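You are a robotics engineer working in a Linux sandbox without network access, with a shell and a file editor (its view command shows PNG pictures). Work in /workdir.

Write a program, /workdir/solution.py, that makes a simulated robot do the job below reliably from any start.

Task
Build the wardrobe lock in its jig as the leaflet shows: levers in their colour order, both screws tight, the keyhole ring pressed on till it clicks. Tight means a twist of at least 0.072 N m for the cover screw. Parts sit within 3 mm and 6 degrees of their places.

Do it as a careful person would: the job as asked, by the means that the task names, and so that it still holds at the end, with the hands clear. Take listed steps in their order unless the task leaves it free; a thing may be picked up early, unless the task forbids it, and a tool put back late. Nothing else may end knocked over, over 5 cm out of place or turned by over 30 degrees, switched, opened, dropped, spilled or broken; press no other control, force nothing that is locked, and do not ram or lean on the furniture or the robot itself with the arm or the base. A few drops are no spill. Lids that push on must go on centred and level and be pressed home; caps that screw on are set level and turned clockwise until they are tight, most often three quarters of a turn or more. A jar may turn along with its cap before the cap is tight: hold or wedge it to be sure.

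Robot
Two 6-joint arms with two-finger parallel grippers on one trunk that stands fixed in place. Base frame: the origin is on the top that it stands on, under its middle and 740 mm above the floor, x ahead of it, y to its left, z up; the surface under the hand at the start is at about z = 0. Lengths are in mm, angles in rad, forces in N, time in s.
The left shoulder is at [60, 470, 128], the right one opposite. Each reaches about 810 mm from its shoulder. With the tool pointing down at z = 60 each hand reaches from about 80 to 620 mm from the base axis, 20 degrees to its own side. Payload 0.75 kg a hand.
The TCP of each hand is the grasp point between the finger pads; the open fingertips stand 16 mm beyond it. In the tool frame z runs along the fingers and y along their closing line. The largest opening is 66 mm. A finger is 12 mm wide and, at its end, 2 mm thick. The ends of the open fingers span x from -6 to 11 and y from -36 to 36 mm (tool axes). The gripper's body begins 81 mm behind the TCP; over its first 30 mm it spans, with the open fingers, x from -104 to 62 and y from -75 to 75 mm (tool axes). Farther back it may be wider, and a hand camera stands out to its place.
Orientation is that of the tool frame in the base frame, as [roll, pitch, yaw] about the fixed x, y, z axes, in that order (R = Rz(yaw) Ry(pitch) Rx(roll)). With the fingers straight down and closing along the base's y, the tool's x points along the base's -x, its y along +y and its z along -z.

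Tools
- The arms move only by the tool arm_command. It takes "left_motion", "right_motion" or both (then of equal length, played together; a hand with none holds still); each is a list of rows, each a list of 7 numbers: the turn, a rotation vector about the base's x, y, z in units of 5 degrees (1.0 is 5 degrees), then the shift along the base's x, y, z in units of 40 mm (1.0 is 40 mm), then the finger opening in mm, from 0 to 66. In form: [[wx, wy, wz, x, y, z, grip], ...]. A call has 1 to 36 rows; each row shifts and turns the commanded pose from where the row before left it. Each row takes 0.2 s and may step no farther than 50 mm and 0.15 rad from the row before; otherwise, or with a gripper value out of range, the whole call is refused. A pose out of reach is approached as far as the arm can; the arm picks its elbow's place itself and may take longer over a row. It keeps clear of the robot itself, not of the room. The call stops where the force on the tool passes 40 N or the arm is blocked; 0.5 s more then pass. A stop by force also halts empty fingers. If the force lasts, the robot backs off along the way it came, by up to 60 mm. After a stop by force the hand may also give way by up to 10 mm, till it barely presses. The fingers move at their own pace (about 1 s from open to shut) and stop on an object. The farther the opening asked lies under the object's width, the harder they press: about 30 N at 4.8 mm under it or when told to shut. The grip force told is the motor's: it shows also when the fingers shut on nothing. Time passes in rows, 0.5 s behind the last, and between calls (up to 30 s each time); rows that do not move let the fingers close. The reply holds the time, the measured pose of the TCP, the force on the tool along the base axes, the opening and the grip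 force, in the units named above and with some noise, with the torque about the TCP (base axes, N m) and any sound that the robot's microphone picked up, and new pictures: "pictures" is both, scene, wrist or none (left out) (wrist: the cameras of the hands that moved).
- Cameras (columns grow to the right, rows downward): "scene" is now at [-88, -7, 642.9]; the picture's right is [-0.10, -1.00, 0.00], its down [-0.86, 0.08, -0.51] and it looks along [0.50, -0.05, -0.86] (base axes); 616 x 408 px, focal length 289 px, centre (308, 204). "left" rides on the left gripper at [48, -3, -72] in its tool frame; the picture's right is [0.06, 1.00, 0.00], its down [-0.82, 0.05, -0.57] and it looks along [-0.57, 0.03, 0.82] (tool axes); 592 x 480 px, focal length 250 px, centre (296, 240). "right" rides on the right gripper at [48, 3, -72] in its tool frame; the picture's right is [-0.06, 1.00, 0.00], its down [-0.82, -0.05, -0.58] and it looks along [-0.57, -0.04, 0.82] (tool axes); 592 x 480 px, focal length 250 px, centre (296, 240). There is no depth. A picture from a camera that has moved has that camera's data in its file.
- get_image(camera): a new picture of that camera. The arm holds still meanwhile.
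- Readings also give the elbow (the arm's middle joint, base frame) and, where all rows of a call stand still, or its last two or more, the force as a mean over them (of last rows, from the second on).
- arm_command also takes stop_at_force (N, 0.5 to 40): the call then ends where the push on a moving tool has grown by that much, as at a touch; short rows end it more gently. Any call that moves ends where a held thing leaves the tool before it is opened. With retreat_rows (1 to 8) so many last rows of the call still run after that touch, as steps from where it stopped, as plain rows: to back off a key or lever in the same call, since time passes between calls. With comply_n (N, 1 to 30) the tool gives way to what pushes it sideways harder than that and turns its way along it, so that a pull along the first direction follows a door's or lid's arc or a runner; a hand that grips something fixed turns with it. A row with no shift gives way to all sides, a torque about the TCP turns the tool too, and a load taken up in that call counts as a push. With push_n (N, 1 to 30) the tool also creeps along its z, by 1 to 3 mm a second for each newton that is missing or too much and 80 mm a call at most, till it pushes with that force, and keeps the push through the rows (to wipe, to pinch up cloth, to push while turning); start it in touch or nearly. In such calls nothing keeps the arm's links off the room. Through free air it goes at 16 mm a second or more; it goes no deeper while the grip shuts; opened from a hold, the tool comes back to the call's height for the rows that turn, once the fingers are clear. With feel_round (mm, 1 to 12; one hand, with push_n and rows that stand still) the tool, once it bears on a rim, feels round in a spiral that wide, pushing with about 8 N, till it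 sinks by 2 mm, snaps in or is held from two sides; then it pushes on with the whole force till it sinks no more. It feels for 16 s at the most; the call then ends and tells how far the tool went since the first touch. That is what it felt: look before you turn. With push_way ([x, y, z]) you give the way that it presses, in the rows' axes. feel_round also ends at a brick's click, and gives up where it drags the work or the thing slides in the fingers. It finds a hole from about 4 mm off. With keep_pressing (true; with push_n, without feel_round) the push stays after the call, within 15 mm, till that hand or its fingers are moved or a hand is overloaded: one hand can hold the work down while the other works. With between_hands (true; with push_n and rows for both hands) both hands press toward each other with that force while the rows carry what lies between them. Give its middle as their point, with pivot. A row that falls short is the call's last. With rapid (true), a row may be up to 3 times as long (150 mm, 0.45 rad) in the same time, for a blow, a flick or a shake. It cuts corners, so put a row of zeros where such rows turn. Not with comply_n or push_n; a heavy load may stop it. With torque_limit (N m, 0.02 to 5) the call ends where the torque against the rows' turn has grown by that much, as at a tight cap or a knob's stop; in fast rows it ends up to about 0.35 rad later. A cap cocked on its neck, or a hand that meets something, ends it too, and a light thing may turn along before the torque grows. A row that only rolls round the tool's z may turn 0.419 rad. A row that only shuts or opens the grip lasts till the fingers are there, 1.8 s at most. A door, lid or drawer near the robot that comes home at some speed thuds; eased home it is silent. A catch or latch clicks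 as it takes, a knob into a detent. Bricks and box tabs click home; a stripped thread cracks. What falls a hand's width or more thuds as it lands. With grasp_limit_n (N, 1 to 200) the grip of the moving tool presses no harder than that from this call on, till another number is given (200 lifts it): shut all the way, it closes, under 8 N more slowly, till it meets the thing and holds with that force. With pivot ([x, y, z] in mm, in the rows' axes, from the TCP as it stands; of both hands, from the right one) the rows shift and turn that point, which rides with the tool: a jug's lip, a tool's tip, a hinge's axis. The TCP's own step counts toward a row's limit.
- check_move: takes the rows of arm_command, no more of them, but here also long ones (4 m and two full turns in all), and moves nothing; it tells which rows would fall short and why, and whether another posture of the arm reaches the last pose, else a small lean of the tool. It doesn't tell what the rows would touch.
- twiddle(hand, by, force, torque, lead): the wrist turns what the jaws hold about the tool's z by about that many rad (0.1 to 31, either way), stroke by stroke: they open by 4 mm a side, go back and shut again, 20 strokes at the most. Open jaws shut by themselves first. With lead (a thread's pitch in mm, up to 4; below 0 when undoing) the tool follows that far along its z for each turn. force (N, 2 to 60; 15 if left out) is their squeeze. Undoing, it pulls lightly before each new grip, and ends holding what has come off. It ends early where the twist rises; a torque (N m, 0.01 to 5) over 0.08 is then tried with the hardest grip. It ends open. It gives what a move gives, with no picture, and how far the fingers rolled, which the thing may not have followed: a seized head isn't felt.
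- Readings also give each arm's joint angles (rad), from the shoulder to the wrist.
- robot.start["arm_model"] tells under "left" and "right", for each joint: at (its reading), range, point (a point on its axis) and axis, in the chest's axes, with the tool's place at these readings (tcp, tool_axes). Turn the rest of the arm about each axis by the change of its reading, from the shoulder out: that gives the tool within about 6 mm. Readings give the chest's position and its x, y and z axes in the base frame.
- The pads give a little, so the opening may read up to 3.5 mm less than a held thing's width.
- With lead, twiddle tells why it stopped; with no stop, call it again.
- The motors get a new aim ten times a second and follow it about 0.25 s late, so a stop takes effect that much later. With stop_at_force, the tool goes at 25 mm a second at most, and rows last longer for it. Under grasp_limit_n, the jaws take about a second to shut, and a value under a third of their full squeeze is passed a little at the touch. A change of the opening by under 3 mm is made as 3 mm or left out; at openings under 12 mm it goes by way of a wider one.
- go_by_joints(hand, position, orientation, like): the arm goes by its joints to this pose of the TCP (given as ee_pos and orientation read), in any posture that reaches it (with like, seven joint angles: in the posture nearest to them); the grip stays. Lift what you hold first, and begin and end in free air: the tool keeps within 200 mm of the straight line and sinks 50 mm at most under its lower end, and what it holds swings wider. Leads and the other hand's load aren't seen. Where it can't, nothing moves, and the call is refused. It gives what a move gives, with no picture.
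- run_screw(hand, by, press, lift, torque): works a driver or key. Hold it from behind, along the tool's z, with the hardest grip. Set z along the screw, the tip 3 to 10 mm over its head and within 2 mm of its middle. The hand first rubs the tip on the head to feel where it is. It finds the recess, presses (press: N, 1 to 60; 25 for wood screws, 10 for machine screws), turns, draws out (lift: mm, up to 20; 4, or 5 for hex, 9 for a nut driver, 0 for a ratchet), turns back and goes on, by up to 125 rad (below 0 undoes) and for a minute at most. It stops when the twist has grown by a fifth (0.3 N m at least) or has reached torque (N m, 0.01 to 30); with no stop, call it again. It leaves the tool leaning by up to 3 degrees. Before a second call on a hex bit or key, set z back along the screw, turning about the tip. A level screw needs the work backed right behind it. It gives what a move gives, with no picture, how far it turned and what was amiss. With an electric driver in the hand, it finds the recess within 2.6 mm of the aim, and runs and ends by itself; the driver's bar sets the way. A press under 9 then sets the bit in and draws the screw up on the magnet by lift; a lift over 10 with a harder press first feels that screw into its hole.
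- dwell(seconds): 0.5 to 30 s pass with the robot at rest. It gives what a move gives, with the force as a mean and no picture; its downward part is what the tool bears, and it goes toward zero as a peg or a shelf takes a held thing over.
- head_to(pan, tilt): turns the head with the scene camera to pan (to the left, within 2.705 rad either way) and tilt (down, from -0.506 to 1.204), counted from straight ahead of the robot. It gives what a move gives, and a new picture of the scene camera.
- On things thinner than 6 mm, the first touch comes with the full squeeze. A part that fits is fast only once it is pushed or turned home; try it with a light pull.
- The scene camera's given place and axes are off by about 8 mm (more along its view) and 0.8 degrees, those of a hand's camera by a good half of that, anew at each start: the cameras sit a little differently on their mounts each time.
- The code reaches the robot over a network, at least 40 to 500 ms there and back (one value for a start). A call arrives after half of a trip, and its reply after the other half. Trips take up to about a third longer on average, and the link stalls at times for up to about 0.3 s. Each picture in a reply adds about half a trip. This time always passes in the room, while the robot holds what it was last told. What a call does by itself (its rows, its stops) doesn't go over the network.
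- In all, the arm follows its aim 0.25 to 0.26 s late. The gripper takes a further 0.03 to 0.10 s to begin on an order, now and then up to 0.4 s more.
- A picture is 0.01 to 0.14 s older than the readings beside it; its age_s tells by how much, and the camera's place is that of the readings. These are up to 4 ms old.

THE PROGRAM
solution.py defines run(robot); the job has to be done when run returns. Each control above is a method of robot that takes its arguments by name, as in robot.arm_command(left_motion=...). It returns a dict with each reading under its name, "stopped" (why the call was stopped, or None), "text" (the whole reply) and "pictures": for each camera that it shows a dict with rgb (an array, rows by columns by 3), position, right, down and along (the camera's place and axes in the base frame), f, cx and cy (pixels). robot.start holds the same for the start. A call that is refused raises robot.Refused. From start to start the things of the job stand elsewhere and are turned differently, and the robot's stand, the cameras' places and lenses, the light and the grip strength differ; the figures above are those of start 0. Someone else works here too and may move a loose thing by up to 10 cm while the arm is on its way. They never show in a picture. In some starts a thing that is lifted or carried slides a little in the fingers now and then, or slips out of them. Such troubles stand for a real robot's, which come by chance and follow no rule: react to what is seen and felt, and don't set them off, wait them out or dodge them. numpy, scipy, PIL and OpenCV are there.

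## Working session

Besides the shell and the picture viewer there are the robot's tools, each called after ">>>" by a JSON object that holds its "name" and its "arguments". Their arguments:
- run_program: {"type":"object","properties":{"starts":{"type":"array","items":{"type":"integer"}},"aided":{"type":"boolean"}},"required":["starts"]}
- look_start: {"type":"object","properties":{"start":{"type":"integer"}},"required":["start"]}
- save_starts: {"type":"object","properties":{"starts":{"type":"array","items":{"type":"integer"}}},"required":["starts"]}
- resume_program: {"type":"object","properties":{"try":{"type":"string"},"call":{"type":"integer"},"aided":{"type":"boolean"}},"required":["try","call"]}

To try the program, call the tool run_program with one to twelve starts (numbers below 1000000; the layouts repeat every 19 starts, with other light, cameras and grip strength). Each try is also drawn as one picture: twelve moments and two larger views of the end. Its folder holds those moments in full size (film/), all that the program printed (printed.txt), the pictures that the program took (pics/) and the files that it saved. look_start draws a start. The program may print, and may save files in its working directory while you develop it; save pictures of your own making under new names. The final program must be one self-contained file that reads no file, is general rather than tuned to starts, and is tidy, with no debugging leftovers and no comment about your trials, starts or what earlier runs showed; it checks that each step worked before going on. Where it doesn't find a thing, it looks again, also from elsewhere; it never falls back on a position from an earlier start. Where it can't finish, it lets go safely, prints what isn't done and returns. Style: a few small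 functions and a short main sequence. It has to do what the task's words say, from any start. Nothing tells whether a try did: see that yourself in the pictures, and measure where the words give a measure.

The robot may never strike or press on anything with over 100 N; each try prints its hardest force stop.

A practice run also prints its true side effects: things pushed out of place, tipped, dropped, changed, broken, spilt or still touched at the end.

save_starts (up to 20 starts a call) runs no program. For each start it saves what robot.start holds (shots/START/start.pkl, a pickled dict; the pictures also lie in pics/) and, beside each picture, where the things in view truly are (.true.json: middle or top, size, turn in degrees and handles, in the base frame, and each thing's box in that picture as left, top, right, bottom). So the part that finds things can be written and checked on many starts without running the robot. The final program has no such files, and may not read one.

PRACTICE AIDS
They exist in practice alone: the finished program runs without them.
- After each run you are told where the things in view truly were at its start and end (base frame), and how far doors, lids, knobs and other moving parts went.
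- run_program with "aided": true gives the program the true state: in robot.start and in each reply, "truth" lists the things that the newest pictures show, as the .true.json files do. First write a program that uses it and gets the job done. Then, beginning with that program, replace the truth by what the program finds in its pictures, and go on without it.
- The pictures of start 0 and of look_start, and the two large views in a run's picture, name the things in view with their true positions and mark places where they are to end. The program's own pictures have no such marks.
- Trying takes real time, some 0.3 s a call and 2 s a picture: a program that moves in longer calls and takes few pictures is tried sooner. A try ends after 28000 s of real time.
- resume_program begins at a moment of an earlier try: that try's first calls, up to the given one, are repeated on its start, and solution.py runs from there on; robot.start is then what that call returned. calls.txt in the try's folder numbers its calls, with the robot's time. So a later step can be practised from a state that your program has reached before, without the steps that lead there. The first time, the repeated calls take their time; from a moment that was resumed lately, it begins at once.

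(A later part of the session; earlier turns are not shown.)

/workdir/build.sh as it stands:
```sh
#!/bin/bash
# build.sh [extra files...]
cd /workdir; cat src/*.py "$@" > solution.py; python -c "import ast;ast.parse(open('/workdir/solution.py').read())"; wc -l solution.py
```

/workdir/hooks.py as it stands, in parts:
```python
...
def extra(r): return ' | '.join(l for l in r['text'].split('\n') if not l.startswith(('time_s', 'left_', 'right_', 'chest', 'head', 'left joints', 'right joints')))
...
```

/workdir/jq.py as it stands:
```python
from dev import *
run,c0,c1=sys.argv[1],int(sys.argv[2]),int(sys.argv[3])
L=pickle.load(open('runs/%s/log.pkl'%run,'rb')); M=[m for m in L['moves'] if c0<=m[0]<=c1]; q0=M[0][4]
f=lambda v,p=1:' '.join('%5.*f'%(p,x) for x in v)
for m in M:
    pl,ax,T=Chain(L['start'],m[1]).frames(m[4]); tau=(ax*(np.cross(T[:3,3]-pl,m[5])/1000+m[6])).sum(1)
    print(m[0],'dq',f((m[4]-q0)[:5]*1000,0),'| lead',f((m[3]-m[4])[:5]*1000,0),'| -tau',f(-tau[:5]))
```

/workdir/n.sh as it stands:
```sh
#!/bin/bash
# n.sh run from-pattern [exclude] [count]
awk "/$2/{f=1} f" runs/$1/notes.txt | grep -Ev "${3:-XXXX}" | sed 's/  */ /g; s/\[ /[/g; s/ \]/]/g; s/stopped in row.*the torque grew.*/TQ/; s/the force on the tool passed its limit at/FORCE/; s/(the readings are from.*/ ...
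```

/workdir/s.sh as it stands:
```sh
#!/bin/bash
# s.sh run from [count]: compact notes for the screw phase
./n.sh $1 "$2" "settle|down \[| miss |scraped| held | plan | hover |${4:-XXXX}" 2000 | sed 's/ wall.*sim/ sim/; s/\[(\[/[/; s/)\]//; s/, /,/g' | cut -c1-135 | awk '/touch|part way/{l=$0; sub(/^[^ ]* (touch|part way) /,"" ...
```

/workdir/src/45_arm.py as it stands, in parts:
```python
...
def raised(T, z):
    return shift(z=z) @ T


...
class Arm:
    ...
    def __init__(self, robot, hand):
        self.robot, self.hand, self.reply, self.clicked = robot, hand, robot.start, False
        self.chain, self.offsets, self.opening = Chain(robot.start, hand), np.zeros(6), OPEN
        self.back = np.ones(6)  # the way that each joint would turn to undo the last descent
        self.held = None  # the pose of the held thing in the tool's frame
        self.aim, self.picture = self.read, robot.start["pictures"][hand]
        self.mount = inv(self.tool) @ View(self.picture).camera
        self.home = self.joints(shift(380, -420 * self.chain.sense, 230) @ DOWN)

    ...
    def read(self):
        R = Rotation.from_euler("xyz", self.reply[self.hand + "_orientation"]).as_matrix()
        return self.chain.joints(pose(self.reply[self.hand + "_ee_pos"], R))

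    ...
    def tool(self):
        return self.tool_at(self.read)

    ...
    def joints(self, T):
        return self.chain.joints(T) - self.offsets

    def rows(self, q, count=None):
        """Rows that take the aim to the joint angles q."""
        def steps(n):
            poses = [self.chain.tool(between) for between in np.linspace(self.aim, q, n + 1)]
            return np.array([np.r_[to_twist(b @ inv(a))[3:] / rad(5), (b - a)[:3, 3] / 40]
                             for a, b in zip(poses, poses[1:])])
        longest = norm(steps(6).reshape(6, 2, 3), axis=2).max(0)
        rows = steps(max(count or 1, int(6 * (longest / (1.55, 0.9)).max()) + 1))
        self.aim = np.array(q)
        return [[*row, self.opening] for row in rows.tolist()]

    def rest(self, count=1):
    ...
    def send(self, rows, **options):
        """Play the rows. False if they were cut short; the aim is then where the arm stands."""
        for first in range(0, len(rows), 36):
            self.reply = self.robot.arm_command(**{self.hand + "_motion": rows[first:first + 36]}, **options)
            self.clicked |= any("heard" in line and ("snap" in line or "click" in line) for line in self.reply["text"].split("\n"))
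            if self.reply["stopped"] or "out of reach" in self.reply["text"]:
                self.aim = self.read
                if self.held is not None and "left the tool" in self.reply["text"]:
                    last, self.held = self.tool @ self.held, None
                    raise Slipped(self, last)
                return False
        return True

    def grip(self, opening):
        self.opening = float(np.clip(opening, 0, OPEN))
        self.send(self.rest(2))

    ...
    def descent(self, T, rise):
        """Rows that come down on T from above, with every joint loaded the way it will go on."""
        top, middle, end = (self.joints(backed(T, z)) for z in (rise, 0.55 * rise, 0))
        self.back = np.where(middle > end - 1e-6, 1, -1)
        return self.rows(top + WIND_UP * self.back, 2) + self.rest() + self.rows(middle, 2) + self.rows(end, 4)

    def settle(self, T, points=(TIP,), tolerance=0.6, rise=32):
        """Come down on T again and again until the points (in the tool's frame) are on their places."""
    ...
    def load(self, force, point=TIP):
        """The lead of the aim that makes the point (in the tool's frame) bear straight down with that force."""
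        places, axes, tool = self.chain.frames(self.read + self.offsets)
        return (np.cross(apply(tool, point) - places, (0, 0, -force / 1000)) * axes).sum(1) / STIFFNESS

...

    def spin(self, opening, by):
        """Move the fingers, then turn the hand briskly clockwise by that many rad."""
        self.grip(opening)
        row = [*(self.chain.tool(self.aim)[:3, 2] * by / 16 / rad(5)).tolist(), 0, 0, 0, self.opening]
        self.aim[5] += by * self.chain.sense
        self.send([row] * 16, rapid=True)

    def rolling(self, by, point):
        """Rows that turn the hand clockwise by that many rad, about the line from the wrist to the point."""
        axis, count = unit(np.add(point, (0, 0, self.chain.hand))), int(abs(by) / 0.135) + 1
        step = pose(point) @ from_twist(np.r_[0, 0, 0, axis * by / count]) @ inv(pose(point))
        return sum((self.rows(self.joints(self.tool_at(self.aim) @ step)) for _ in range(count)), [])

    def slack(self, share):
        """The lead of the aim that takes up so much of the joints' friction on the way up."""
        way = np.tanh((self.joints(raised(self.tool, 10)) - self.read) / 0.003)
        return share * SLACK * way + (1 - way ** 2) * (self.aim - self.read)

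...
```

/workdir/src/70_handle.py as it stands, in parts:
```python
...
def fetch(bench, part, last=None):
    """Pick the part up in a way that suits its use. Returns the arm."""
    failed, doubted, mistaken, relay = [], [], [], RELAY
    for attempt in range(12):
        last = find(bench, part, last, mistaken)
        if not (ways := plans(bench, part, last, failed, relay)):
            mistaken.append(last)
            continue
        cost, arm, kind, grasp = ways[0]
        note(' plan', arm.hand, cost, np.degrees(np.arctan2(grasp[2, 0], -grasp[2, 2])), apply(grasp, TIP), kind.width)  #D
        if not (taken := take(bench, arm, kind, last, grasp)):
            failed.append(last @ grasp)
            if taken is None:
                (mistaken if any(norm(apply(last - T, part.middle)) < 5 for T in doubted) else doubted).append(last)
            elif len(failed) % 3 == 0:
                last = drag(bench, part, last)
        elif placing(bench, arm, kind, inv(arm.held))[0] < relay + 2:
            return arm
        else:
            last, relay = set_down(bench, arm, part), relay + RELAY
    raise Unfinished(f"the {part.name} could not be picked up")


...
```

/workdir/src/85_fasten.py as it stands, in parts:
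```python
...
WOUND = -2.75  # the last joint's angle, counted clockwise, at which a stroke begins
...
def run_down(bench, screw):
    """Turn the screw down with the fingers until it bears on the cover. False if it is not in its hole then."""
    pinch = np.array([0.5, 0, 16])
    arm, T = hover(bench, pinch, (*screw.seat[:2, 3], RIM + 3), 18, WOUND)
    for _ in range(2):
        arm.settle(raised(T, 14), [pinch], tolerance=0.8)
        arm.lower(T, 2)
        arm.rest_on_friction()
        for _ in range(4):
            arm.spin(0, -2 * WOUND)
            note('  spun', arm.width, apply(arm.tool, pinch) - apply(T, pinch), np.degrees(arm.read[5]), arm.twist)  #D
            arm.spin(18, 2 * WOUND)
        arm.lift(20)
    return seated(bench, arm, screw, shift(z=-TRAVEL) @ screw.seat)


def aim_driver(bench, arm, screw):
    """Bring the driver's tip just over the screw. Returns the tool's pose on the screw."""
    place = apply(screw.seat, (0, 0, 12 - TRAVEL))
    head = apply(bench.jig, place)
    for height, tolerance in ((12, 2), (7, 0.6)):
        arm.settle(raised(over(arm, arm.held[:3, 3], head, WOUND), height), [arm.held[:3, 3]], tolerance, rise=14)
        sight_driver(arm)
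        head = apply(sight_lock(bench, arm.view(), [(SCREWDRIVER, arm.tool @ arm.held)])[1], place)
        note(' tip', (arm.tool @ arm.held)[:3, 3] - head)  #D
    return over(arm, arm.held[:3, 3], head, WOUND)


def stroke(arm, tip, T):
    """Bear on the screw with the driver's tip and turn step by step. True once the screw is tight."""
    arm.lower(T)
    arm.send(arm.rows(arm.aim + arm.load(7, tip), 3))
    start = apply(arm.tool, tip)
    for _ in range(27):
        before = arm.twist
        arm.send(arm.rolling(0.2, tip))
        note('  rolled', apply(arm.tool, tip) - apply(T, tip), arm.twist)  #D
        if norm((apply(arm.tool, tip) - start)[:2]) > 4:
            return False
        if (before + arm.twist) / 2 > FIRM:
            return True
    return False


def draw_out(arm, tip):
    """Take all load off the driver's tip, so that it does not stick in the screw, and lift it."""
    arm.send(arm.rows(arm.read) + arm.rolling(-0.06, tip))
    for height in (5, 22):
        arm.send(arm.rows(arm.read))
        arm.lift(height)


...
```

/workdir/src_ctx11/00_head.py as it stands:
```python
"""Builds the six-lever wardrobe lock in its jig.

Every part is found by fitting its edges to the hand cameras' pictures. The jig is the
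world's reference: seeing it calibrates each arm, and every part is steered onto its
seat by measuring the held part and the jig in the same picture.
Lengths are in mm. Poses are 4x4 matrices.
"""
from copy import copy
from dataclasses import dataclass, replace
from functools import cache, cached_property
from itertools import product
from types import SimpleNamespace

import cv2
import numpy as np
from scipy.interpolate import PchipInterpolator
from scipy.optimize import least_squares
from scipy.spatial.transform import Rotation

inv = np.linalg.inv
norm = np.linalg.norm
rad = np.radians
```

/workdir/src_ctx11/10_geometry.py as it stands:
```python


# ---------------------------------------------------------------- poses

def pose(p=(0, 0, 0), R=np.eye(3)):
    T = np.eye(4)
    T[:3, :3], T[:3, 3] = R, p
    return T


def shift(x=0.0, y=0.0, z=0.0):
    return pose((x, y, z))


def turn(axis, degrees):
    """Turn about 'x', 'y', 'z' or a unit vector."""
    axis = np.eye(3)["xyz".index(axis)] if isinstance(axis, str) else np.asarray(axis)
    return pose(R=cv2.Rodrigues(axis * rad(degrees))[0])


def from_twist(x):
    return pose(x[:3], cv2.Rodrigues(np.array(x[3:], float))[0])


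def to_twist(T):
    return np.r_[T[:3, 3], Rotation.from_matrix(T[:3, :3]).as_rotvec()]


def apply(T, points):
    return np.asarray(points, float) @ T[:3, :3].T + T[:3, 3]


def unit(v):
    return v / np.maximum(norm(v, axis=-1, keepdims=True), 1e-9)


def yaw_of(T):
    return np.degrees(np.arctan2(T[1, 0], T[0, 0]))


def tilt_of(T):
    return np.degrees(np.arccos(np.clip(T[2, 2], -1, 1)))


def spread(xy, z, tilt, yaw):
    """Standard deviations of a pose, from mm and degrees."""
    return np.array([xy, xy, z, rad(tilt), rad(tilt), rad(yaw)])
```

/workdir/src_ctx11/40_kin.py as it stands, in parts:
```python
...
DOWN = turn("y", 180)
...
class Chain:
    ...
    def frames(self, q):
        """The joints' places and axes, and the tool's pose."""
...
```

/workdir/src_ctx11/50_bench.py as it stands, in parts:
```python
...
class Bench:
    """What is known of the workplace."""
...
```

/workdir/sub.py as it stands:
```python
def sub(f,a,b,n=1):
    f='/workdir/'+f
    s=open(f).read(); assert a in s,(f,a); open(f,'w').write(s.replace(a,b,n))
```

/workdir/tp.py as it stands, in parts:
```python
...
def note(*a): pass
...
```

>>> {"name": "run_program", "arguments": {"starts": [11,14,0], "aided": true}}

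```text
start 11: the program ran to its end; ended at 1744 s after 868 calls; force stops 1, the hardest at 40 N; side effects: none; picture: runs/063_start11/film.png
truly, at the start (base frame, mm): lock case middle [268.0, -181.0, 27.0], turned -146.0 degrees; lock bolt middle [363.0, -189.0, 31.0], turned -90.0 degrees; guide sleeve middle [488.0, 88.0, 9.0], turned -96.0 degrees; key barrel middle [203.0, 160.0, 14.0], turned 97.0 degrees; red lock lever middle [406.0, 311.0, 23.0], turned -92.0 degrees; white lock lever middle [282.0, 208.0, 23.0], turned -90.0 degrees; blue lock lever middle [347.0, 309.0, 23.0], turned -84.0 degrees; purple lock lever middle [401.0, 203.0, 23.0], turned -91.0 degrees; green lock lever middle [280.0, 308.0, 23.0], turned -90.0 degrees; black lock lever middle [341.0, 208.0, 23.0], turned -90.0 degrees; lock cover middle [429.0, -193.0, 23.0], turned -91.0 degrees; cover screw middle [492.0, 256.0, 4.0], turned -82.0 degrees; keyhole ring middle [508.0, -236.0, 4.0], turned -108.0 degrees; lock leaflet middle [629.0, 31.0, 133.0], turned -90.0 degrees; cross screwdriver middle [251.0, -364.0, 15.0], turned 7.0 degrees; new spring middle [293.0, 560.0, 20.0], turned -90.0 degrees
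truly, at the end (base frame, mm): lock case middle [303.0, 20.0, 27.0], turned -90.0 degrees; lock bolt middle [313.0, 32.0, 24.0], turned -90.0 degrees; key barrel middle [286.0, 20.0, 29.0], turned -167.0 degrees; red lock lever middle [406.0, 311.0, 23.0], turned -92.0 degrees; white lock lever middle [282.0, 208.0, 23.0], turned -90.0 degrees; blue lock lever middle [347.0, 309.0, 23.0], turned -84.0 degrees; purple lock lever middle [401.0, 203.0, 23.0], turned -91.0 degrees; green lock lever middle [280.0, 308.0, 23.0], turned -90.0 degrees; black lock lever middle [341.0, 208.0, 23.0], turned -90.0 degrees; lock cover middle [303.0, 20.0, 34.0], turned -91.0 degrees; cover screw middle [285.0, -21.0, 32.0], turned -169.0 degrees; cover screw middle [285.0, 61.0, 32.0], turned 150.0 degrees; keyhole ring middle [508.0, -236.0, 4.0], turned -108.0 degrees; cross screwdriver middle [263.0, -362.0, 15.0], turned 4.0 degrees; new spring middle [293.0, 560.0, 20.0], turned -90.0 degrees; bridge plate middle [333.0, 740.0, 92.0], turned -90.0 degrees
Not done: the second screw is not tight. Parts that are not in the lock: keyhole ring.
cpu 99 looks 163 calls 868

start 14: the program ran to its end; ended at 2227 s after 1134 calls; force stops 2, the hardest at 40 N; side effects: none; picture: runs/063_start14/film.png
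truly, at the start (base frame, mm): lock case middle [173.0, -138.0, 27.0], turned 109.0 degrees; lock bolt middle [263.0, -189.0, 31.0], turned -90.0 degrees; guide sleeve middle [396.0, 240.0, 9.0], turned 67.0 degrees; key barrel middle [295.0, 143.0, 14.0], turned -6.0 degrees; red lock lever middle [301.0, 308.0, 23.0], turned -90.0 degrees; white lock lever middle [182.0, 208.0, 23.0], turned -90.0 degrees; blue lock lever middle [238.0, 302.0, 23.0], turned -91.0 degrees; purple lock lever middle [302.0, 226.0, 23.0], turned -94.0 degrees; green lock lever middle [182.0, 315.0, 23.0], turned -95.0 degrees; black lock lever middle [241.0, 208.0, 23.0], turned -90.0 degrees; lock cover middle [329.0, -195.0, 23.0], turned -95.0 degrees; cover screw middle [263.0, -32.0, 4.0], turned 69.0 degrees; keyhole ring middle [78.0, -15.0, 4.0], turned 39.0 degrees; lock leaflet middle [530.0, -16.0, 133.0], turned -88.0 degrees; cross screwdriver middle [157.0, -326.0, 15.0], turned -9.0 degrees; new spring middle [193.0, 560.0, 20.0], turned -90.0 degrees
truly, at the end (base frame, mm): lock case middle [203.0, 20.0, 27.0], turned -90.0 degrees; lock bolt middle [213.0, 31.0, 24.0], turned -90.0 degrees; key barrel middle [186.0, 20.0, 29.0], turned 115.0 degrees; red lock lever middle [301.0, 308.0, 23.0], turned -90.0 degrees; white lock lever middle [182.0, 208.0, 23.0], turned -90.0 degrees; blue lock lever middle [238.0, 302.0, 23.0], turned -91.0 degrees; purple lock lever middle [302.0, 226.0, 23.0], turned -94.0 degrees; green lock lever middle [182.0, 315.0, 23.0], turned -95.0 degrees; black lock lever middle [241.0, 208.0, 23.0], turned -90.0 degrees; lock cover middle [203.0, 20.0, 34.0], turned -90.0 degrees; cover screw middle [185.0, 61.0, 32.0], turned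 160.0 degrees; cover screw middle [185.0, -21.0, 32.0], turned 139.0 degrees; keyhole ring middle [78.0, -15.0, 4.0], turned 39.0 degrees; new spring middle [193.0, 560.0, 20.0], turned -90.0 degrees; cross screwdriver middle [154.0, -325.0, 15.0], turned -12.0 degrees; latch tongue middle [243.0, 740.0, 87.0], turned -90.0 degrees
Not done: the second screw is not tight. Parts that are not in the lock: keyhole ring.
cpu 155 looks 178 calls 1134

start 0: the program ran to its end; ended at 2186 s after 1110 calls; force stops 0; side effects: none; picture: runs/063_start0/film.png
truly, at the start (base frame, mm): lock case middle [212.0, -105.0, 21.0], turned 3.0 degrees; lock bolt middle [363.0, -289.0, 31.0], turned -90.0 degrees; key barrel middle [120.0, -156.0, 14.0], turned 167.0 degrees; red lock lever middle [401.0, 208.0, 23.0], turned -90.0 degrees; white lock lever middle [282.0, 108.0, 23.0], turned -90.0 degrees; blue lock lever middle [344.0, 191.0, 23.0], turned -81.0 degrees; purple lock lever middle [402.0, 108.0, 23.0], turned -90.0 degrees; green lock lever middle [284.0, 208.0, 23.0], turned -88.0 degrees; black lock lever middle [341.0, 108.0, 23.0], turned -90.0 degrees; lock cover middle [438.0, -290.0, 23.0], turned -90.0 degrees; cover screw middle [509.0, -290.0, 4.0], turned -59.0 degrees; cover screw middle [488.0, -180.0, 4.0], turned 63.0 degrees; keyhole ring middle [478.0, -73.0, 4.0], turned -143.0 degrees; lock leaflet middle [629.0, -46.0, 133.0], turned -91.0 degrees; cross screwdriver middle [287.0, -436.0, 15.0], turned -20.0 degrees; new spring middle [293.0, 460.0, 20.0], turned -90.0 degrees
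truly, at the end (base frame, mm): lock case middle [302.0, -80.0, 27.0], turned -90.0 degrees; lock bolt middle [313.0, -71.0, 24.0], turned -90.0 degrees; red lock lever middle [401.0, 208.0, 23.0], turned -90.0 degrees; white lock lever middle [282.0, 108.0, 23.0], turned -90.0 degrees; blue lock lever middle [344.0, 191.0, 23.0], turned -81.0 degrees; purple lock lever middle [402.0, 108.0, 23.0], turned -90.0 degrees; green lock lever middle [284.0, 208.0, 23.0], turned -88.0 degrees; black lock lever middle [341.0, 108.0, 23.0], turned -90.0 degrees; lock cover middle [302.0, -80.0, 34.0], turned -90.0 degrees; keyhole ring middle [478.0, -73.0, 4.0], turned -143.0 degrees; new spring middle [293.0, 460.0, 20.0], turned -90.0 degrees; cross screwdriver middle [288.0, -435.0, 15.0], turned -22.0 degrees; bridge plate middle [333.0, 640.0, 92.0], turned -90.0 degrees; latch tongue middle [343.0, 640.0, 87.0], turned -90.0 degrees; handle leaflet middle [632.0, 640.0, 133.0], turned -90.0 degrees
Not done: the first screw is not tight. Parts that are not in the lock: keyhole ring.
cpu 106 looks 151 calls 1110
```

```bash
cd /workdir; ./s.sh 063_start11 "done cover" 70 " driver| tip "
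```

```text
249/56 ==== done cover sim 574
281/68 square -0.15 57.40 [1.7 -0.6 0. -0.1 0.3 -0.2]
286/69 seated 0.86 off 0.94 askew 0.41 False [303,20,34],-90,0
286/69 ==== done cover secured sim 664
290/71 inspect first screw False 0.73 tilt 75.13 [-9.7 5.1 0.9] 
300/72 grip 2.30 7.50 [-0.8 0.2 -2.7]
T311: -2.40 4.12; [-1.3 -2.] -0.02; [-0.4 -1.] 5.41; 
321/75 seated 1 0.77 [-0.6 0.8 0.8] [285,-20,37],-136,0
323/76 seated 2 0.73 [0. -0.1 -1.] [285,-20,37],-136,0
323/76 ==== done first screw sim 742
333/77 square 0.42 57.40 [1.4 -0.3 -0.3 0.1 0.2 -0.1]
338/78 seated 0.86 off 1.39 askew 0.77 False [303,20,34],-91,0
338/78 ==== done cover secured sim 772
342/80 inspect second screw False 0.24 tilt 74.95 [527.9 249.8 11.4] 
346/82 inspect second screw False 0.31 tilt 74.97 [332.4 303.2 5.4] 
385/98 inspect second screw False 0.62 tilt 74.90 [-4.1 4. 1.1] 
392/99 grip 0.18 7.80 [-0.6 -0.8 0.2]
T405: -2.40 4.54; [-1. -3.9] -0.08; [1.3 0.9] 5.12; 
420/102 seated 1 0.72 [-0.8 0.1 -4.7] [285,-21,37],-136,0),([285,61,37],158,0
422/103 seated 2 0.71 [1.3 -1.4 1.1] [285,-21,37],-136,0),([285,61,37],158,0
422/103 ==== done second screw sim 968
w7.80 w7.80 w7.80 w7.80 w7.50 w7.80 w7.80 w0.00 
468/104 !! arm_command None ['right hand out of reach,: row 6 (row 6: joint 6 at its end (1 is at the shoulder); short by 1.0 mm and 0.
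471/105 seated 1 0.78 [-2. -1. 9.7] [285,-20,32],-134,0),([285,62,37],158,0
473/106 seated 2 0.80 [-0.3 0.2 2.] [285,-20,32],-134,0),([285,62,37],158,0
473/106 ==== done first screw secured sim 1082
w7.80 w7.80 w7.80 w7.80 w7.80 w7.80 w7.50 w0.00 
517/107 !! arm_command None ['left hand out of reach,: row 15 (row 15: joint 6 at its end (1 is at the shoulder); short by 1.0 mm and 0
520/108 seated 1 0.66 [3.3 -3.4 8.6] [285,-21,32],-134,0),([285,61,32],150,0
522/109 seated 2 0.67 [1.1 0.4 0.3] [285,-21,32],-134,0),([285,61,32],150,0
522/109 ==== done second screw secured sim 1206
527/111 inspect screwdriver False 0.56 tilt 85.42 [-6.1 3.1 -3.5] 
535/112 grip 1.99 32.80 [0.3 -0.8 -2.5]
539/112 swung [4.7 0.1 9.8 -0.6 1.9 0.4] 31.60
r0.13 r0.03 r-0.01 r-0.03 r0.02 
570/116 stroke 2 [286,-21,32],-148,0),([285,61,32],151,0
r-0.01 r0.01 r0.01 r-0.01 r-0.01 
593/118 !! arm_command None ['right hand out of reach,: row 1 (row 1: the arm is stretched; short by 17.0 mm and 0.035 rad)']
595/119 stroke 2 [286,-21,32],-148,0),([285,61,32],151,0
r0.05 r0.25 r0.30 
615/122 stroke 1 [285,-21,32],-169,0),([285,61,32],150,0
r-0.01 r0.03 r-0.01 
635/125 stroke 1 [285,-21,32],-169,0),([285,61,32],150,0
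r0.02 r0.02 r0.01 
654/128 stroke 1 [285,-21,32],-169,0),([285,61,32],150,0
r-0.00 r-0.03 r0.01 r0.02 
677/131 stroke 1 [285,-21,32],-169,0),([285,61,32],150,0
r0.01 r-0.01 r0.04 
695/134 stroke 1 [285,-21,32],-169,0),([285,61,32],150,0
r-0.00 r0.02 r0.04 
713/137 stroke 1 [285,-21,32],-169,0),([285,61,32],150,0
r-0.01 r0.02 r0.01 r0.03 
733/140 stroke 1 [285,-21,32],-169,0),([285,61,32],150,0
r0.01 r0.01 r0.02 r0.05 
753/143 stroke 1 [285,-21,32],-169,0),([285,61,32],150,0
r0.04 r0.02 r0.03 r-0.00 
773/146 stroke 1 [285,-21,32],-169,0),([285,61,32],150,0
r0.03 r0.04 r0.07 
794/149 stroke 1 [285,-21,32],-169,0),([285,61,32],150,0
r0.03 r-0.01 r0.00 r0.02 
813/152 stroke 1 [285,-21,32],-169,0),([285,61,32],150,0
r-0.00 r-0.01 r0.03 
831/155 stroke 1 [285,-21,32],-169,0),([285,61,32],150,0
r0.01 r0.09 
850/158 stroke 1 [285,-21,32],-169,0),([285,61,32],150,0
854/158 swung [-1.3 -3.6 -7.6 -1.2 -1.8 1.2] 31.60
862/160 refit screwdriver 0.43 tilt 85.13 [-7. 4.9 -3.8] [263,-362,15],4,0
865/161 again 88 14036
865/161 change 0.68 [202. -360. 25.1]
865/161 inspect screwdriver True 0.63 tilt 86.07 [-6.8 2.5 -2.7] [263,-362,15],4,0
```

```bash
cd /workdir && ./n.sh 063_start11 "swung" "XXX" 62 | cut -c1-100; python jq.py 063_start11 622 632 | cut -d'|' -f1,2;  python - <<'E'
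from dev import *
L=pickle.load(open('runs/063_start11/log.pkl','rb'))
for m in L['moves']:
    if m[0] in (560,585,628): print(np.degrees(m[4]))
E
```

```text
539/112 swung [4.7 0.1 9.8 -0.6 1.9 0.4] 31.60
543/113 driver 0.65 219 [-11.4 -0.5 169.9] [3.6 -0. 5.6]
549/113 settle 6 [0.6 0.7 -1.8]
550/114 driver 0.70 218 [-12.8 -0.1 169.8] [3.7 0. 5.6]
550/114 tip [-0.5 -1.2 10.4]
553/114 settle 3 [-0.6 0.2 -1.5]
554/115 driver 0.68 219 [-12.7 -0.6 169.8] [3.7 0. 5.6]
554/115 tip [-0.6 1.1 6.5]
558/115 down [6.5 5.4 4.9 4.8 4.5]
560/115 rolled [1.9 1.7 3.7] 0.13
561/115 rolled [2.4 1.5 4.1] 0.03
562/115 rolled [2. 0.7 4.] -0.01
563/115 rolled [1.9 -1.3 4.7] -0.03
564/115 rolled [3. -2.6 5.5] 0.02
570/116 stroke 2 [([286, -21, 32], -148, 0), ([285, 61, 32], 151, 0)]
572/116 settle 2 [0.7 1.3 -1.6]
573/117 driver 0.66 213 [-14.8 -0.8 171.1] [3.5 -0.1 7.1]
573/117 tip [-2.1 0.6 9.5]
578/117 settle 5 [-0.6 0.1 0.9]
579/118 driver 0.71 212 [-15.8 -1.5 173.7] [2.9 -0.1 9.8]
579/118 tip [-1.6 0.5 5.1]
583/118 down [5.1 3.7 3.4 3.3 3.5]
585/118 rolled [-3.4 -0.4 3.4] -0.01
586/118 rolled [-3.5 -1.5 4.7] 0.01
587/118 rolled [-2.3 -1.5 5.1] 0.01
588/118 rolled [-1.8 -1.9 5.2] -0.01
589/118 rolled [-0.1 -4. 5.2] -0.01
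593/118 !! arm_command None ['right hand out of reach, : row 1 (row 1: the arm is stretched; short b
595/119 stroke 2 [([286, -21, 32], -148, 0), ([285, 61, 32], 151, 0)]
598/119 settle 3 [0.2 0.6 -3.7]
599/120 driver 0.72 231 [1.5 -6.6 173.6] [3. 0. 8.7]
599/120 tip [10.4 15.2 9.5]
600/120 settle 1 [-0.2 -0.4 0.8]
601/121 driver 0.67 231 [1.8 -7.1 173.6] [3. 0. 8.8]
601/121 tip [-0.2 0.9 8.]
605/121 down [8. 3.7 3.6 3.5 3.6]
607/121 rolled [0. 0.9 3.] 0.05
608/121 rolled [0.1 0.8 2.9] 0.25
609/121 rolled [-0.5 1. 2.7] 0.30
615/122 stroke 1 [([285, -21, 32], -169, 0), ([285, 61, 32], 150, 0)]
617/122 settle 2 [0.2 1.5 -0.7]
618/123 driver 0.71 230 [0.2 -6. 173.5] [3.1 0.1 8.6]
618/123 tip [-1.4 0.1 11.7]
620/123 settle 2 [0.1 -0.4 -0.3]
621/124 driver 0.66 230 [0.1 -4.4 173.2] [3.2 -0.1 8.3]
621/124 tip [1.4 -1.5 6.8]
625/124 down [6.9 4.6 4.6 4.4 4.4]
627/124 rolled [0. -2.9 5.1] -0.01
628/124 rolled [0.7 -3.1 5.4] 0.03
629/124 rolled [3.7 -9.9 2.8] -0.01
635/125 stroke 1 [([285, -21, 32], -169, 0), ([285, 61, 32], 150, 0)]
636/125 settle 1 [0.7 0.2 0.7]
637/126 driver 0.73 230 [-0.5 -5. 173.4] [3.2 0. 8.5]
637/126 tip [-1.1 0.4 13.7]
639/126 settle 2 [0.6 0.1 0.2]
640/127 driver 0.68 229 [0.2 -5.2 173.6] [3.1 0.1 8.7]
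640/127 tip [0.8 0.7 6.6]
644/127 down [6.6 4.4 4.3 4.1 4.1]
646/127 rolled [-0.3 -0.7 4.3] 0.02
647/127 rolled [-0. -0.7 4.4] 0.02
648/127 rolled [2.1 -7.6 3.8] 0.01
654/128 stroke 1 [([285, -21, 32], -169, 0), ([285, 61, 32], 150, 0)]
622 dq     0     0     0     0     0 | lead    -0    -1    17    -2   -11 
623 dq    -0   -14    27     2   -18 | lead    -0     8     9    -3    -6 
624 dq    -1   -26    50     1   -32 | lead     0    16     1    -2    -3 
625 dq    -1   -32    60     2   -39 | lead     1    17     5    -4    -6 
626 dq    -0   -48    92     0   -59 | lead    -0    49   -20    -2    19 
627 dq     3   -43    78    -3   -42 | lead    -3    44    -5     3     3 
628 dq     7   -45    80    -9   -42 | lead    -7    46    -8    11     5 
629 dq     9   -34    68   -25   -19 | lead    -9    35     5    28   -16 
630 dq    16   -30    54   -56    -2 | lead    -7    -4    13    31   -17 
631 dq    23   -32    40   -86    12 | lead    -7     2    14    30   -14 
632 dq    24   -28   -20   -93    56 | lead    -8    36     2    29    -6 
[  65.01   30.56   49.57   -4.8    96.7  -146.8 ]
[  68.53   36.99   38.49   -4.62   93.2  -146.15]
[  68.83   37.47   37.32   -4.6    96.52 -134.47]
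```

```bash
cd /workdir && for r in 14 0; do ./s.sh 063_start$r "done cover" 200 " driver| tip |seated| square|cover secured|joint 6" | awk '/^r[-0]/{printf "%s", $0; next} /stroke/{print $1, $3; next} {print}' | cut -c1-130 | head -62; done
```

```text
226/52 ==== done cover sim 508
268/65 inspect first screw False 0.69 tilt 74.97 [-1.1 -1.2 0.1] 
279/66 blocked [0.9 2.4 -4.1]
284/68 refit first screw 0.60 tilt 77.68 [-2. -1.2 2.9] [114,127,4],-109,75),([263,-32,4],69,75
292/69 blocked [-4.4 0.1 -4.7]
297/71 refit first screw 0.70 tilt 76.56 [-1.9 -0.9 0.] [114,127,4],-109,75),([263,-32,4],69,75
304/72 blocked [-1. 0.7 -6.3]
319/72 !! arm_command stopped in row 4 (right hand): FORCE 40 N 
319/72 dragged 0.84 [22.5 39. 0.] [6.1 1.7 -3.7]
324/74 refit first screw 0.21 tilt 76.91 [36.7 26.9 1.6] [114,127,4],-109,75),([260,-28,4],-16,75
329/75 again 63 8912
329/75 change 0.59 [254. -26. 14.5]
334/77 inspect first screw True 0.60 tilt 72.69 [-1.4 -1.1 1.2] [260,-28,4],-16,75
342/78 blocked [4.6 0.5 -5.8]
348/80 refit first screw 0.56 tilt 73.89 [-1. -1.4 1.8] [114,127,4],-109,75),([260,-28,4],-16,75
354/81 blocked [-3.7 0.7 -7.6]
359/83 refit first screw 0.64 tilt 76.07 [-1.3 -0.7 -0.] [114,127,4],-109,75),([260,-28,4],-16,75
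365/84 blocked [-1.8 -2.9 -8.4]
376/84 dragged 8.94 [17.3 10. 0.] [11.8 6.7 -3.8]
381/86 refit first screw 0.58 tilt 176.51 [-2.5 -4.8 4.] [260,-23,4],-170,75
389/87 blocked [-5.8 -0.1 -8.1]
394/89 refit first screw 0.66 tilt 66.96 [-2.1 -1.4 -0.3] [260,-23,4],-170,75
401/90 blocked [-3.4 -1.1 -7.5]
406/92 refit first screw 0.62 tilt 74.45 [-1.8 -1. 0.4] [260,-23,4],-170,75
414/93 blocked [-1.4 -0.8 -5.]
430/93 dragged 0.72 [17.3 10. 0.] [11.7 6.6 -4.4]
435/95 refit first screw 0.61 tilt 75.72 [-2. -1. 0.5] [261,-17,4],155,75
444/96 blocked [1.4 0.3 -4.]
449/98 refit first screw 0.61 tilt 81.59 [-1.6 -1.1 2.5] [114,127,4],-109,75),([261,-17,4],155,75
462/99 grip 0.84 12.80 [-1.9 1.4 -0.6]
463/99 relay 1.28 [105.5 -74.5 1.4] 75.00
476/101 refit first screw 0.62 tilt 78.55 [-1.3 -0.3 1.1] [114,127,4],-109,75),([103,-81,4],99,75
483/102 grip -0.30 7.70 [-2.6 0.7 0.3]
T497: -2.40 5.82; [-1.6 -2.5] 0.00; [-2.2 2.9] 0.03; [-0.5 -2.7] -0.09; [-1.7 3.1] 0.12; T532: -1 5.81; [0.6 -3.] 0.10; [0.2 0.1] 
549/107 ==== done first screw sim 1232
568/111 inspect second screw False 0.28 tilt 75.20 [59.8 -45.1 -22.8] 
573/113 inspect second screw False 0.60 tilt 75.01 [0.9 0.8 0.4] 
582/114 grip 0.94 7.70 [-1.6 -0. -0.3]
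T597: -2.40 3.74; [-2.7 -2.5] -0.00; [-2.3 2.1] -0.01; [-0.4 -3.7] 2.50; [-0.6 1.] 2.77; [0.7 -0.4] 4.10; 
641/118 ==== done second screw sim 1392
w7.70 w7.70 w7.70 
660/119 !! arm_command stopped in row 1 (right hand): FORCE 40 N 
w7.70 w7.70 w7.70 w7.70 w0.00 
692/121 ==== done first screw secured sim 1513
w8.00 w8.00 w8.00 w7.70 w7.70 w7.70 w7.70 w0.00 
743/124 ==== done second screw secured sim 1633
748/126 inspect screwdriver False 0.62 tilt 87.62 [-4.8 -0.4 -3.7] 
755/127 grip 2.30 32.60 [0. -0.1 -3.]
760/127 swung [4.5 -1.8 12.4 -0.6 1.8 0.6] 31.70
r0.02 r0.02 r0.05 r0.05 r0.03 r0.03 r0.02 790/131 2
r0.06 r0.01 r0.03 811/134 2
r0.04 r0.06 r0.06 r-0.01 r-0.02 r0.02 r0.16 r0.19 838/137 2
r0.03 r-0.03 r0.03 861/140 2
r0.32 878/143 1
r0.04 r0.02 r0.05 r-0.01 r0.05 898/145 !! arm_command None ['right hand out of reach,: row 1 (row 1: the arm is stretched; short b
900/146 1
r0.06 r0.01 r0.02 r0.01 r0.06 922/148 !! arm_command None ['right hand out of reach,: row 1 (row 1: the arm is stretched; short by
924/149 1
r0.01 r0.00 r0.05 r0.06 946/151 !! arm_command None ['right hand out of reach,: row 1 (row 1: the arm is stretched; short by 16.0 
948/152 1
r0.03 r-0.00 r0.04 r0.01 r0.05 971/154 !! arm_command None ['right hand out of reach,: row 1 (row 1: the arm is stretched; short b
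973/155 1
247/55 ==== done cover sim 615
290/69 inspect first screw False 0.56 tilt 75.05 [-1.5 1.5 1.1] 
297/70 grip 0.64 7.70 [-0.6 -1.2 -1.2]
T310: -2.40 5.86; [-1.1 -1.5] 0.01; [0.4 2.2] 2.19; [0. 0.4] 5.59; 
332/75 ==== done first screw sim 815
350/79 inspect second screw False 0.17 tilt 75.00 [-58.7 103.4 6.8] 
354/81 inspect second screw False 0.61 tilt 74.95 [-0.8 1.5 -0.] 
365/82 grip 2.51 7.90 [2.3 -2.2 -1.8]
T375: -2.40 4.33; [-2.2 -2.2] 0.10; [-1.6 3.1] 0.46; [-1.2 -2.3] 0.72; [-0.1 2.4] 0.88; T409: -1 3.95; [-0.9 -4.3] 0.19; [0.1 2.7]
567/84 relay 1.08 [92.3 40. 1.5] 75.00
591/88 refit second screw 0.72 tilt 74.41 [-0.8 1.7 -0.7] [101,40,4],-129,75
598/89 grip 0.38 7.90 [0.3 0.5 -0.9]
T622: -2.40 4.66; [-1.8 -2.5] -0.02; [-1.7 4.3] 1.73; [-1.2 -2.4] 1.84; [-1. 0.3] 5.37; 
651/94 ==== done second screw sim 1306
w7.90 w7.70 w7.90 w7.90 w7.90 w7.90 w7.90 w0.00 
703/97 ==== done first screw secured sim 1438
w7.70 w7.90 w7.90 w7.90 w7.90 w7.90 w7.70 w0.00 
755/100 ==== done second screw secured sim 1572
759/102 inspect screwdriver False 0.65 tilt 88.00 [-2.9 2.1 -2.5] 
767/103 grip -0.07 31.20 [0.2 1.3 -0.1]
771/103 swung [4.6 -0.8 9.4 -0.5 1.8 0.4] 31.50
r0.02 r-0.02 r0.04 r0.07 r0.10 r0.23 801/107 2
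r0.03 r0.00 r0.02 r-0.00 r-0.00 r-0.03 826/110 2
r0.01 r-0.05 r-0.05 r-0.13 r-0.11 r0.18 850/113 2
r-0.09 r-0.05 r-0.06 r-0.14 r-0.16 873/116 2
r-0.01 r0.03 891/119 2
r0.02 r0.07 r0.04 908/122 2
r-0.01 r-0.04 r-0.04 r0.05 929/125 2
r-0.08 949/128 2
955/128 swung [1.3 -3.5 11.4 -0.7 1.4 0.4] 31.50
r0.01 r-0.02 r-0.00 r0.02 r-0.03 985/132 2
r0.04 r0.03 r0.04 r-0.00 r0.03 1005/135 2
r0.00 r0.00 r0.01 r-0.00 r-0.07 r0.08 1027/138 2
r-0.02 r-0.02 r-0.01 r-0.02 r-0.09 r-0.06 r0.02 1054/141 2
r-0.05 r0.03 r-0.10 r-0.06 r-0.12 1076/144 2
r-0.00 r-0.03 r-0.10 r-0.06 r0.04 1096/147 2
1099/147 swung [-2.6 0.4 -1.2 0.2 -0.5 0.4] 31.70
1107/149 refit screwdriver 0.66 tilt 87.85 [-2.8 2. -2.7] [288,-435,15],-22,0
```

```bash
cd /workdir && grep -l "go_by_joints" runs/*/calls.txt 2>/dev/null | head -3; cat > exp.py <<'E'


def _run(robot):
    bench = Bench(robot); arm = bench.arms[0]; C = [DOWN[:3, :3].copy()]
    def send(rows, **k):
        for r in rows: C[0] = Rotation.from_rotvec(np.array(r[:3]) * rad(5)).as_matrix() @ C[0]
        return arm.send(rows, **k)
    def lead():
        pl, ax, T = arm.chain.frames(arm.read); v = Rotation.from_matrix(C[0] @ T[:3, :3].T).as_rotvec() * 1000
        return np.array([v @ ax[1], v @ np.cross(ax[1], (0, 0, 1)), v[2]])
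    def test(name):
        out = [lead()]
        for by in (-1.5, -1.5, 3):
            send([[*(C[0][:, 2] * by / 8 / rad(5)).tolist(), 0, 0, 0, 66]] * 8); out.append(lead())
        print(name, *out, np.degrees(arm.read))
    def sync():
        r = arm.reply; before = arm.read
        arm.reply = robot.go_by_joints(hand=arm.hand, position=r['right_ee_pos'], orientation=r['right_orientation'], like=r['right_joint angles'])
        print('sync', (arm.read - before) * 1000, arm.reply['time_s'] - r['time_s'], extra(arm.reply)); C[0] = arm.chain.tool(before)[:3, :3]; arm.aim = before
    test('start')
    send(arm.rows(np.radians([60, 30, 45, 0, 95, 60]))); test('stretched')
    sync(); test('synced')
    send(arm.descent(raised(arm.tool, -10), 14)); test('descended')
    send(arm.rows(np.radians([60, 30, 45, 0, 95, 185]))); print(extra(arm.reply)); C[0] = arm.chain.tool(arm.read)[:3, :3]
    send(arm.rows(np.radians([60, 30, 45, 0, 95, 60]))); test('after reach')
    sync(); test('synced')
E
./build.sh hooks.py exp.py
```

```text
runs/008_start11/calls.txt
runs/008_start3/calls.txt
runs/009_start3/calls.txt
2089 solution.py
```

>>> {"name": "run_program", "arguments": {"starts": [11], "aided": true}}

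```text
start 11: the program ran to its end; ended at 54 s after 24 calls; force stops 0; side effects: none; picture: runs/064_start11/film.png
truly, at the start (base frame, mm): lock case middle [268.0, -181.0, 27.0], turned -146.0 degrees; lock bolt middle [363.0, -189.0, 31.0], turned -90.0 degrees; guide sleeve middle [488.0, 88.0, 9.0], turned -96.0 degrees; key barrel middle [203.0, 160.0, 14.0], turned 97.0 degrees; red lock lever middle [406.0, 311.0, 23.0], turned -92.0 degrees; white lock lever middle [282.0, 208.0, 23.0], turned -90.0 degrees; blue lock lever middle [347.0, 309.0, 23.0], turned -84.0 degrees; purple lock lever middle [401.0, 203.0, 23.0], turned -91.0 degrees; green lock lever middle [280.0, 308.0, 23.0], turned -90.0 degrees; black lock lever middle [341.0, 208.0, 23.0], turned -90.0 degrees; lock cover middle [429.0, -193.0, 23.0], turned -91.0 degrees; cover screw middle [492.0, 256.0, 4.0], turned -82.0 degrees; keyhole ring middle [508.0, -236.0, 4.0], turned -108.0 degrees; lock leaflet middle [629.0, 31.0, 133.0], turned -90.0 degrees; cross screwdriver middle [251.0, -364.0, 15.0], turned 7.0 degrees; new spring middle [293.0, 560.0, 20.0], turned -90.0 degrees
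truly, at the end (base frame, mm): lock case middle [268.0, -181.0, 27.0], turned -146.0 degrees; lock bolt middle [363.0, -189.0, 31.0], turned -90.0 degrees; guide sleeve middle [488.0, 88.0, 9.0], turned -96.0 degrees; key barrel middle [203.0, 160.0, 14.0], turned 97.0 degrees; red lock lever middle [406.0, 311.0, 23.0], turned -92.0 degrees; white lock lever middle [282.0, 208.0, 23.0], turned -90.0 degrees; blue lock lever middle [347.0, 309.0, 23.0], turned -84.0 degrees; purple lock lever middle [401.0, 203.0, 23.0], turned -91.0 degrees; green lock lever middle [280.0, 308.0, 23.0], turned -90.0 degrees; black lock lever middle [341.0, 208.0, 23.0], turned -90.0 degrees; lock cover middle [429.0, -193.0, 23.0], turned -91.0 degrees; cover screw middle [492.0, 256.0, 4.0], turned -82.0 degrees; keyhole ring middle [508.0, -236.0, 4.0], turned -108.0 degrees; lock leaflet middle [629.0, 31.0, 133.0], turned -90.0 degrees; cross screwdriver middle [251.0, -364.0, 15.0], turned 7.0 degrees; new spring middle [293.0, 560.0, 20.0], turned -90.0 degrees
start [-14.3   1.6  -1.6] [-21.1  -7.7   4.5] [-23.8  -1.2  10.3] [-22.3   2.5  -3.7] [ 54.4  30.9  48.2  -0.1 102.1  54.1]
stretched [-53.1   3.    3.2] [-35.2 -10.6   3.9] [-26.7  -2.    8.2] [-32.5   3.  -10.3] [60.  31.1 45.  -0.  94.9 59.5]
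sync [-0.4  5.2 -0.2 -1.6  1.2  1.7] 0.9000000000000004 
synced [-6.2  1.3  2.5] [-20.3   3.    8.5] [-19.8   1.3   5.1] [-17.3   2.1 -12.8] [60.  31.8 45.2 -0.1 95.1 58.7]
descended [-46.2   4.6  -5.4] [-49.9  -0.6   9. ] [-46.6   2.6   9.9] [-49.3  -0.3 -14.5] [60.  33.5 48.6  0.  92.8 57.9]
right hand out of reach, approached as far as the arm can: row 17 (row 17: joint 6 at its end (1 is at the shoulder); short by 2.0 mm and 0.122 rad)
after reach [-43.8 -44.9   9.8] [-70.   15.3  20.5] [-31.   44.6  20.7] [-76.8 -36.5 -15.8] [ 59.   37.4  31.3   2.5 105.8  59.1]
sync [ 0.5  3.  14.   0.  -4.1  1.5] 0.8999999999999986 
synced [-13.   -0.2   1.1] [-26.4  -0.    9.1] [-26.2   0.3   9.7] [-19.2   1.4 -12.8] [ 59.   38.2  31.2   2.4 106.1  58.4]
cpu 0 looks 0 calls 24
```

```bash
cd /workdir && python - <<'E'
from sub import sub
sub('src/45_arm.py','''        self.held = None  # the pose of the held thing in the tool's frame
''','''        self.held = None  # the pose of the held thing in the tool's frame
        self.facing = DOWN  # the tool's orientation as commanded, from which the soft joints stay some degrees away
''')
sub('src/45_arm.py','''        def steps(n):
            poses = [self.chain.tool(between) for between in np.linspace(self.aim, q, n + 1)]
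            return np.array([np.r_[to_twist(b @ inv(a))[3:] / rad(5), (b - a)[:3, 3] / 40]
                             for a, b in zip(poses, poses[1:])])
        longest = norm(steps(6).reshape(6, 2, 3), axis=2).max(0)
        rows = steps(max(count or 1, int(6 * (longest / (1.55, 0.9)).max()) + 1))
        self.aim = np.array(q)
        return [[*row, self.opening] for row in rows.tolist()]
''','''        def split(n):
            return self.steps([self.chain.tool(between) for between in np.linspace(self.aim, q, n + 1)])
        longest = norm(np.array(split(6))[:, :6].reshape(6, 2, 3), axis=2).max(0)
        rows, self.aim = split(max(count or 1, int(6 * (longest / (1.55, 0.9)).max()) + 1)), np.array(q)
        return rows
''')
sub('src/45_arm.py','''    def rows(self, q, count=None):''','''    def steps(self, poses):
        """The rows from each of the poses to the next."""
        return [np.r_[to_twist(b @ inv(a))[3:] / rad(5), (b - a)[:3, 3] / 40, self.opening].tolist() for a, b in zip(poses, poses[1:])]

    def rows(self, q, count=None):''')
sub('src/45_arm.py','''        for first in range(0, len(rows), 36):''','''        for row in rows:
            self.facing = from_twist(np.r_[0, 0, 0, row[:3]] * rad(5)) @ self.facing
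        for first in range(0, len(rows), 36):''')
s=open('src/45_arm.py').read()
a=s.index('    def spin('); b=s.index('    def slack(')
s=s[:a]+'''    def restate(self):
        """Command the pose that the arm has, since a move that is cut short leaves the command unknown."""
        names = dict(position="_ee_pos", orientation="_orientation", like="_joint angles")
        here, q = {name: self.reply[self.hand + reading] for name, reading in names.items()}, self.read
        with suppress(self.robot.Refused):
            self.reply = self.robot.go_by_joints(hand=self.hand, **here)
            self.aim, self.facing = q, pose((0, 0, 0), self.chain.tool(q)[:3, :3])
            note('  restated', (self.read - q) * 1000)  #D

    def roll(self, by, point=(0, 0, 0), rapid=False):
        """Turn the hand clockwise by that many rad, about the line from the wrist to the point."""
        axis = unit(np.add(point, (0, 0, self.chain.hand)))
        turns = [pose(point) @ from_twist(np.r_[0, 0, 0, axis * angle]) @ inv(pose(point))
                 for angle in np.linspace(0, by, int(abs(by) / (0.35 if rapid else 0.135)) + 2)]
        self.aim = self.chain.joints(self.chain.tool(self.aim) @ turns[-1])
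        return self.send(self.steps(self.facing @ turns), rapid=rapid)

'''+s[b:]
open('src/45_arm.py','w').write(s)
sub('src/00_head.py','from copy import copy','from contextlib import suppress\nfrom copy import copy')
sub('src/85_fasten.py','''    for _ in range(2):
        arm.settle(raised(T, 14), [pinch], tolerance=0.8)''','''    for _ in range(2):
        arm.restate()
        arm.settle(raised(T, 14), [pinch], tolerance=0.8)''')
sub('src/85_fasten.py','''        for _ in range(4):
            arm.spin(0, -2 * WOUND)
            note('  spun', arm.width, apply(arm.tool, pinch) - apply(T, pinch), np.degrees(arm.read[5]), arm.twist)  #D
            arm.spin(18, 2 * WOUND)
''','''        for opening, end in [(0, -WOUND), (18, WOUND)] * 4:
            arm.grip(opening)
            arm.roll(end - arm.aim[5] * arm.chain.sense, rapid=True)
            if not opening: note('  spun', arm.width, apply(arm.tool, pinch) - apply(T, pinch), np.degrees(arm.read[5]), arm.twist)  #D
''')
sub('src/85_fasten.py','''    head = apply(bench.jig, place)
''','''    head = apply(bench.jig, place)
    arm.restate()
''')
sub('src/85_fasten.py','arm.send(arm.rolling(0.2, tip))','arm.roll(0.2, tip)')
sub('src/85_fasten.py','''    arm.send(arm.rows(arm.read) + arm.rolling(-0.06, tip))
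''','''    arm.send(arm.rows(arm.read))
    arm.roll(-0.06, tip)
''')
sub('src/70_handle.py','for attempt in range(12):','for _ in range(12):')
E
cat src/10_geometry.py | grep -A4 "def pose\|def from_twist\|def to_twist"; python - <<'E'
import pickle,glob
from scipy.spatial.transform import Rotation as R
import numpy as np
print(np.round(sorted((R.from_euler('xyz',pickle.load(open(f,'rb'))[h+'_orientation'])*R.from_euler('y',np.pi).inv()).magnitude() for f in glob.glob('/workdir/shots/*/start.pkl') for h in ('left','right')),3)[[0,-3,-2,-1]])
E
./n.sh 063_start14 "done second screw" "settle" 14 | cut -c1-110; python mv.py 063_start14 652 664
```

```text
def pose(p=(0, 0, 0), R=np.eye(3)):
    T = np.eye(4)
    T[:3, :3], T[:3, 3] = R, p
    return T

--
def from_twist(x):
    return pose(x[:3], cv2.Rodrigues(np.array(x[3:], float))[0])


def to_twist(T):
    return np.r_[T[:3, 3], Rotation.from_matrix(T[:3, :3]).as_rotvec()]


def apply(T, points):
[0.008 0.017 0.018 0.018]
641/118 ==== done second screw wall 1195 cpu 117 sim 1392
648/119 down [13.8 0.7]
651/119 spun 7.70 [0.1 0.2 1.8] 156.90 0.05
655/119 spun 7.70 [-0.6 1. 2.1] 156.82 -0.02
659/119 spun 7.70 [-0.4 1.5 1.7] 156.86 -0.02
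660/119 !! arm_command stopped in row 1 (right hand): FORCE 40 N 
663/119 spun 7.70 [-0.9 2.8 -1.7] 156.50 -0.02
670/119 down [16.4 1.2 -1.4]
673/119 spun 7.70 [0.2 0.1 0.6] 156.89 0.00
677/119 spun 7.70 [-0.1 1.9 -0.2] 156.84 0.01
681/119 spun 7.70 [-1.4 2. -1.2] 156.82 -0.01
685/119 !! arm_command stopped in row 6 (right hand): the held thing left the tool; the commanded pose is now 
685/119 spun 0.00 [6.7 -0.8 -1.9] -66.91 -0.02
687/119 !! arm_command None ['right hand out of reach, : row 6 (row 6: joint 6 at its end (1 is at the shoulde
652 37.7 -17.6 26.4 | lead -2.5 -0.4 8.3 | F 0.9 0.7 1.3 | w 17.9
653 37.4 -14.7 27.0 | lead -1.7 -0.8 7.7 | F 0.9 2.2 0.7 | w 17.9
654 37.4 -14.9 27.0 | lead -1.7 -0.7 7.7 | F 0.2 -0.1 0.0 | w 7.7
655 37.5 -18.3 27.0 | lead -2.3 0.3 7.7 | F -1.7 -4.8 -1.5 | w 7.7
656 37.6 -17.8 27.0 | lead -2.4 -0.3 7.7 | F -0.9 -4.6 1.1 | w 17.9
657 37.1 -15.6 27.0 | lead -1.4 0.1 7.7 | F 0.6 4.1 1.9 | w 17.9
658 37.2 -15.4 27.0 | lead -1.5 -0.2 7.7 | F -0.1 1.5 0.2 | w 7.7
659 37.0 -18.2 26.6 | lead -1.8 0.1 8.1 | F 0.8 4.7 0.0 | w 7.7
660 36.6 -17.6 26.8 | lead -1.5 -0.4 7.9 | F 2.5 7.2 2.4 | w 11.2
661 37.5 -13.5 23.3 | lead -0.3 -1.6 3.5 | F 4.1 13.3 1.4 | w 17.6
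662 37.3 -14.8 23.3 | lead -0.2 -0.4 3.5 | F 3.5 14.5 2.7 | w 7.7
663 35.7 -18.7 23.2 | lead 1.0 1.1 3.6 | F 4.1 14.7 2.1 | w 7.7
664 35.7 -19.0 23.3 | lead 1.0 1.4 3.5 | F 1.1 7.1 -1.9 | w 17.9
```

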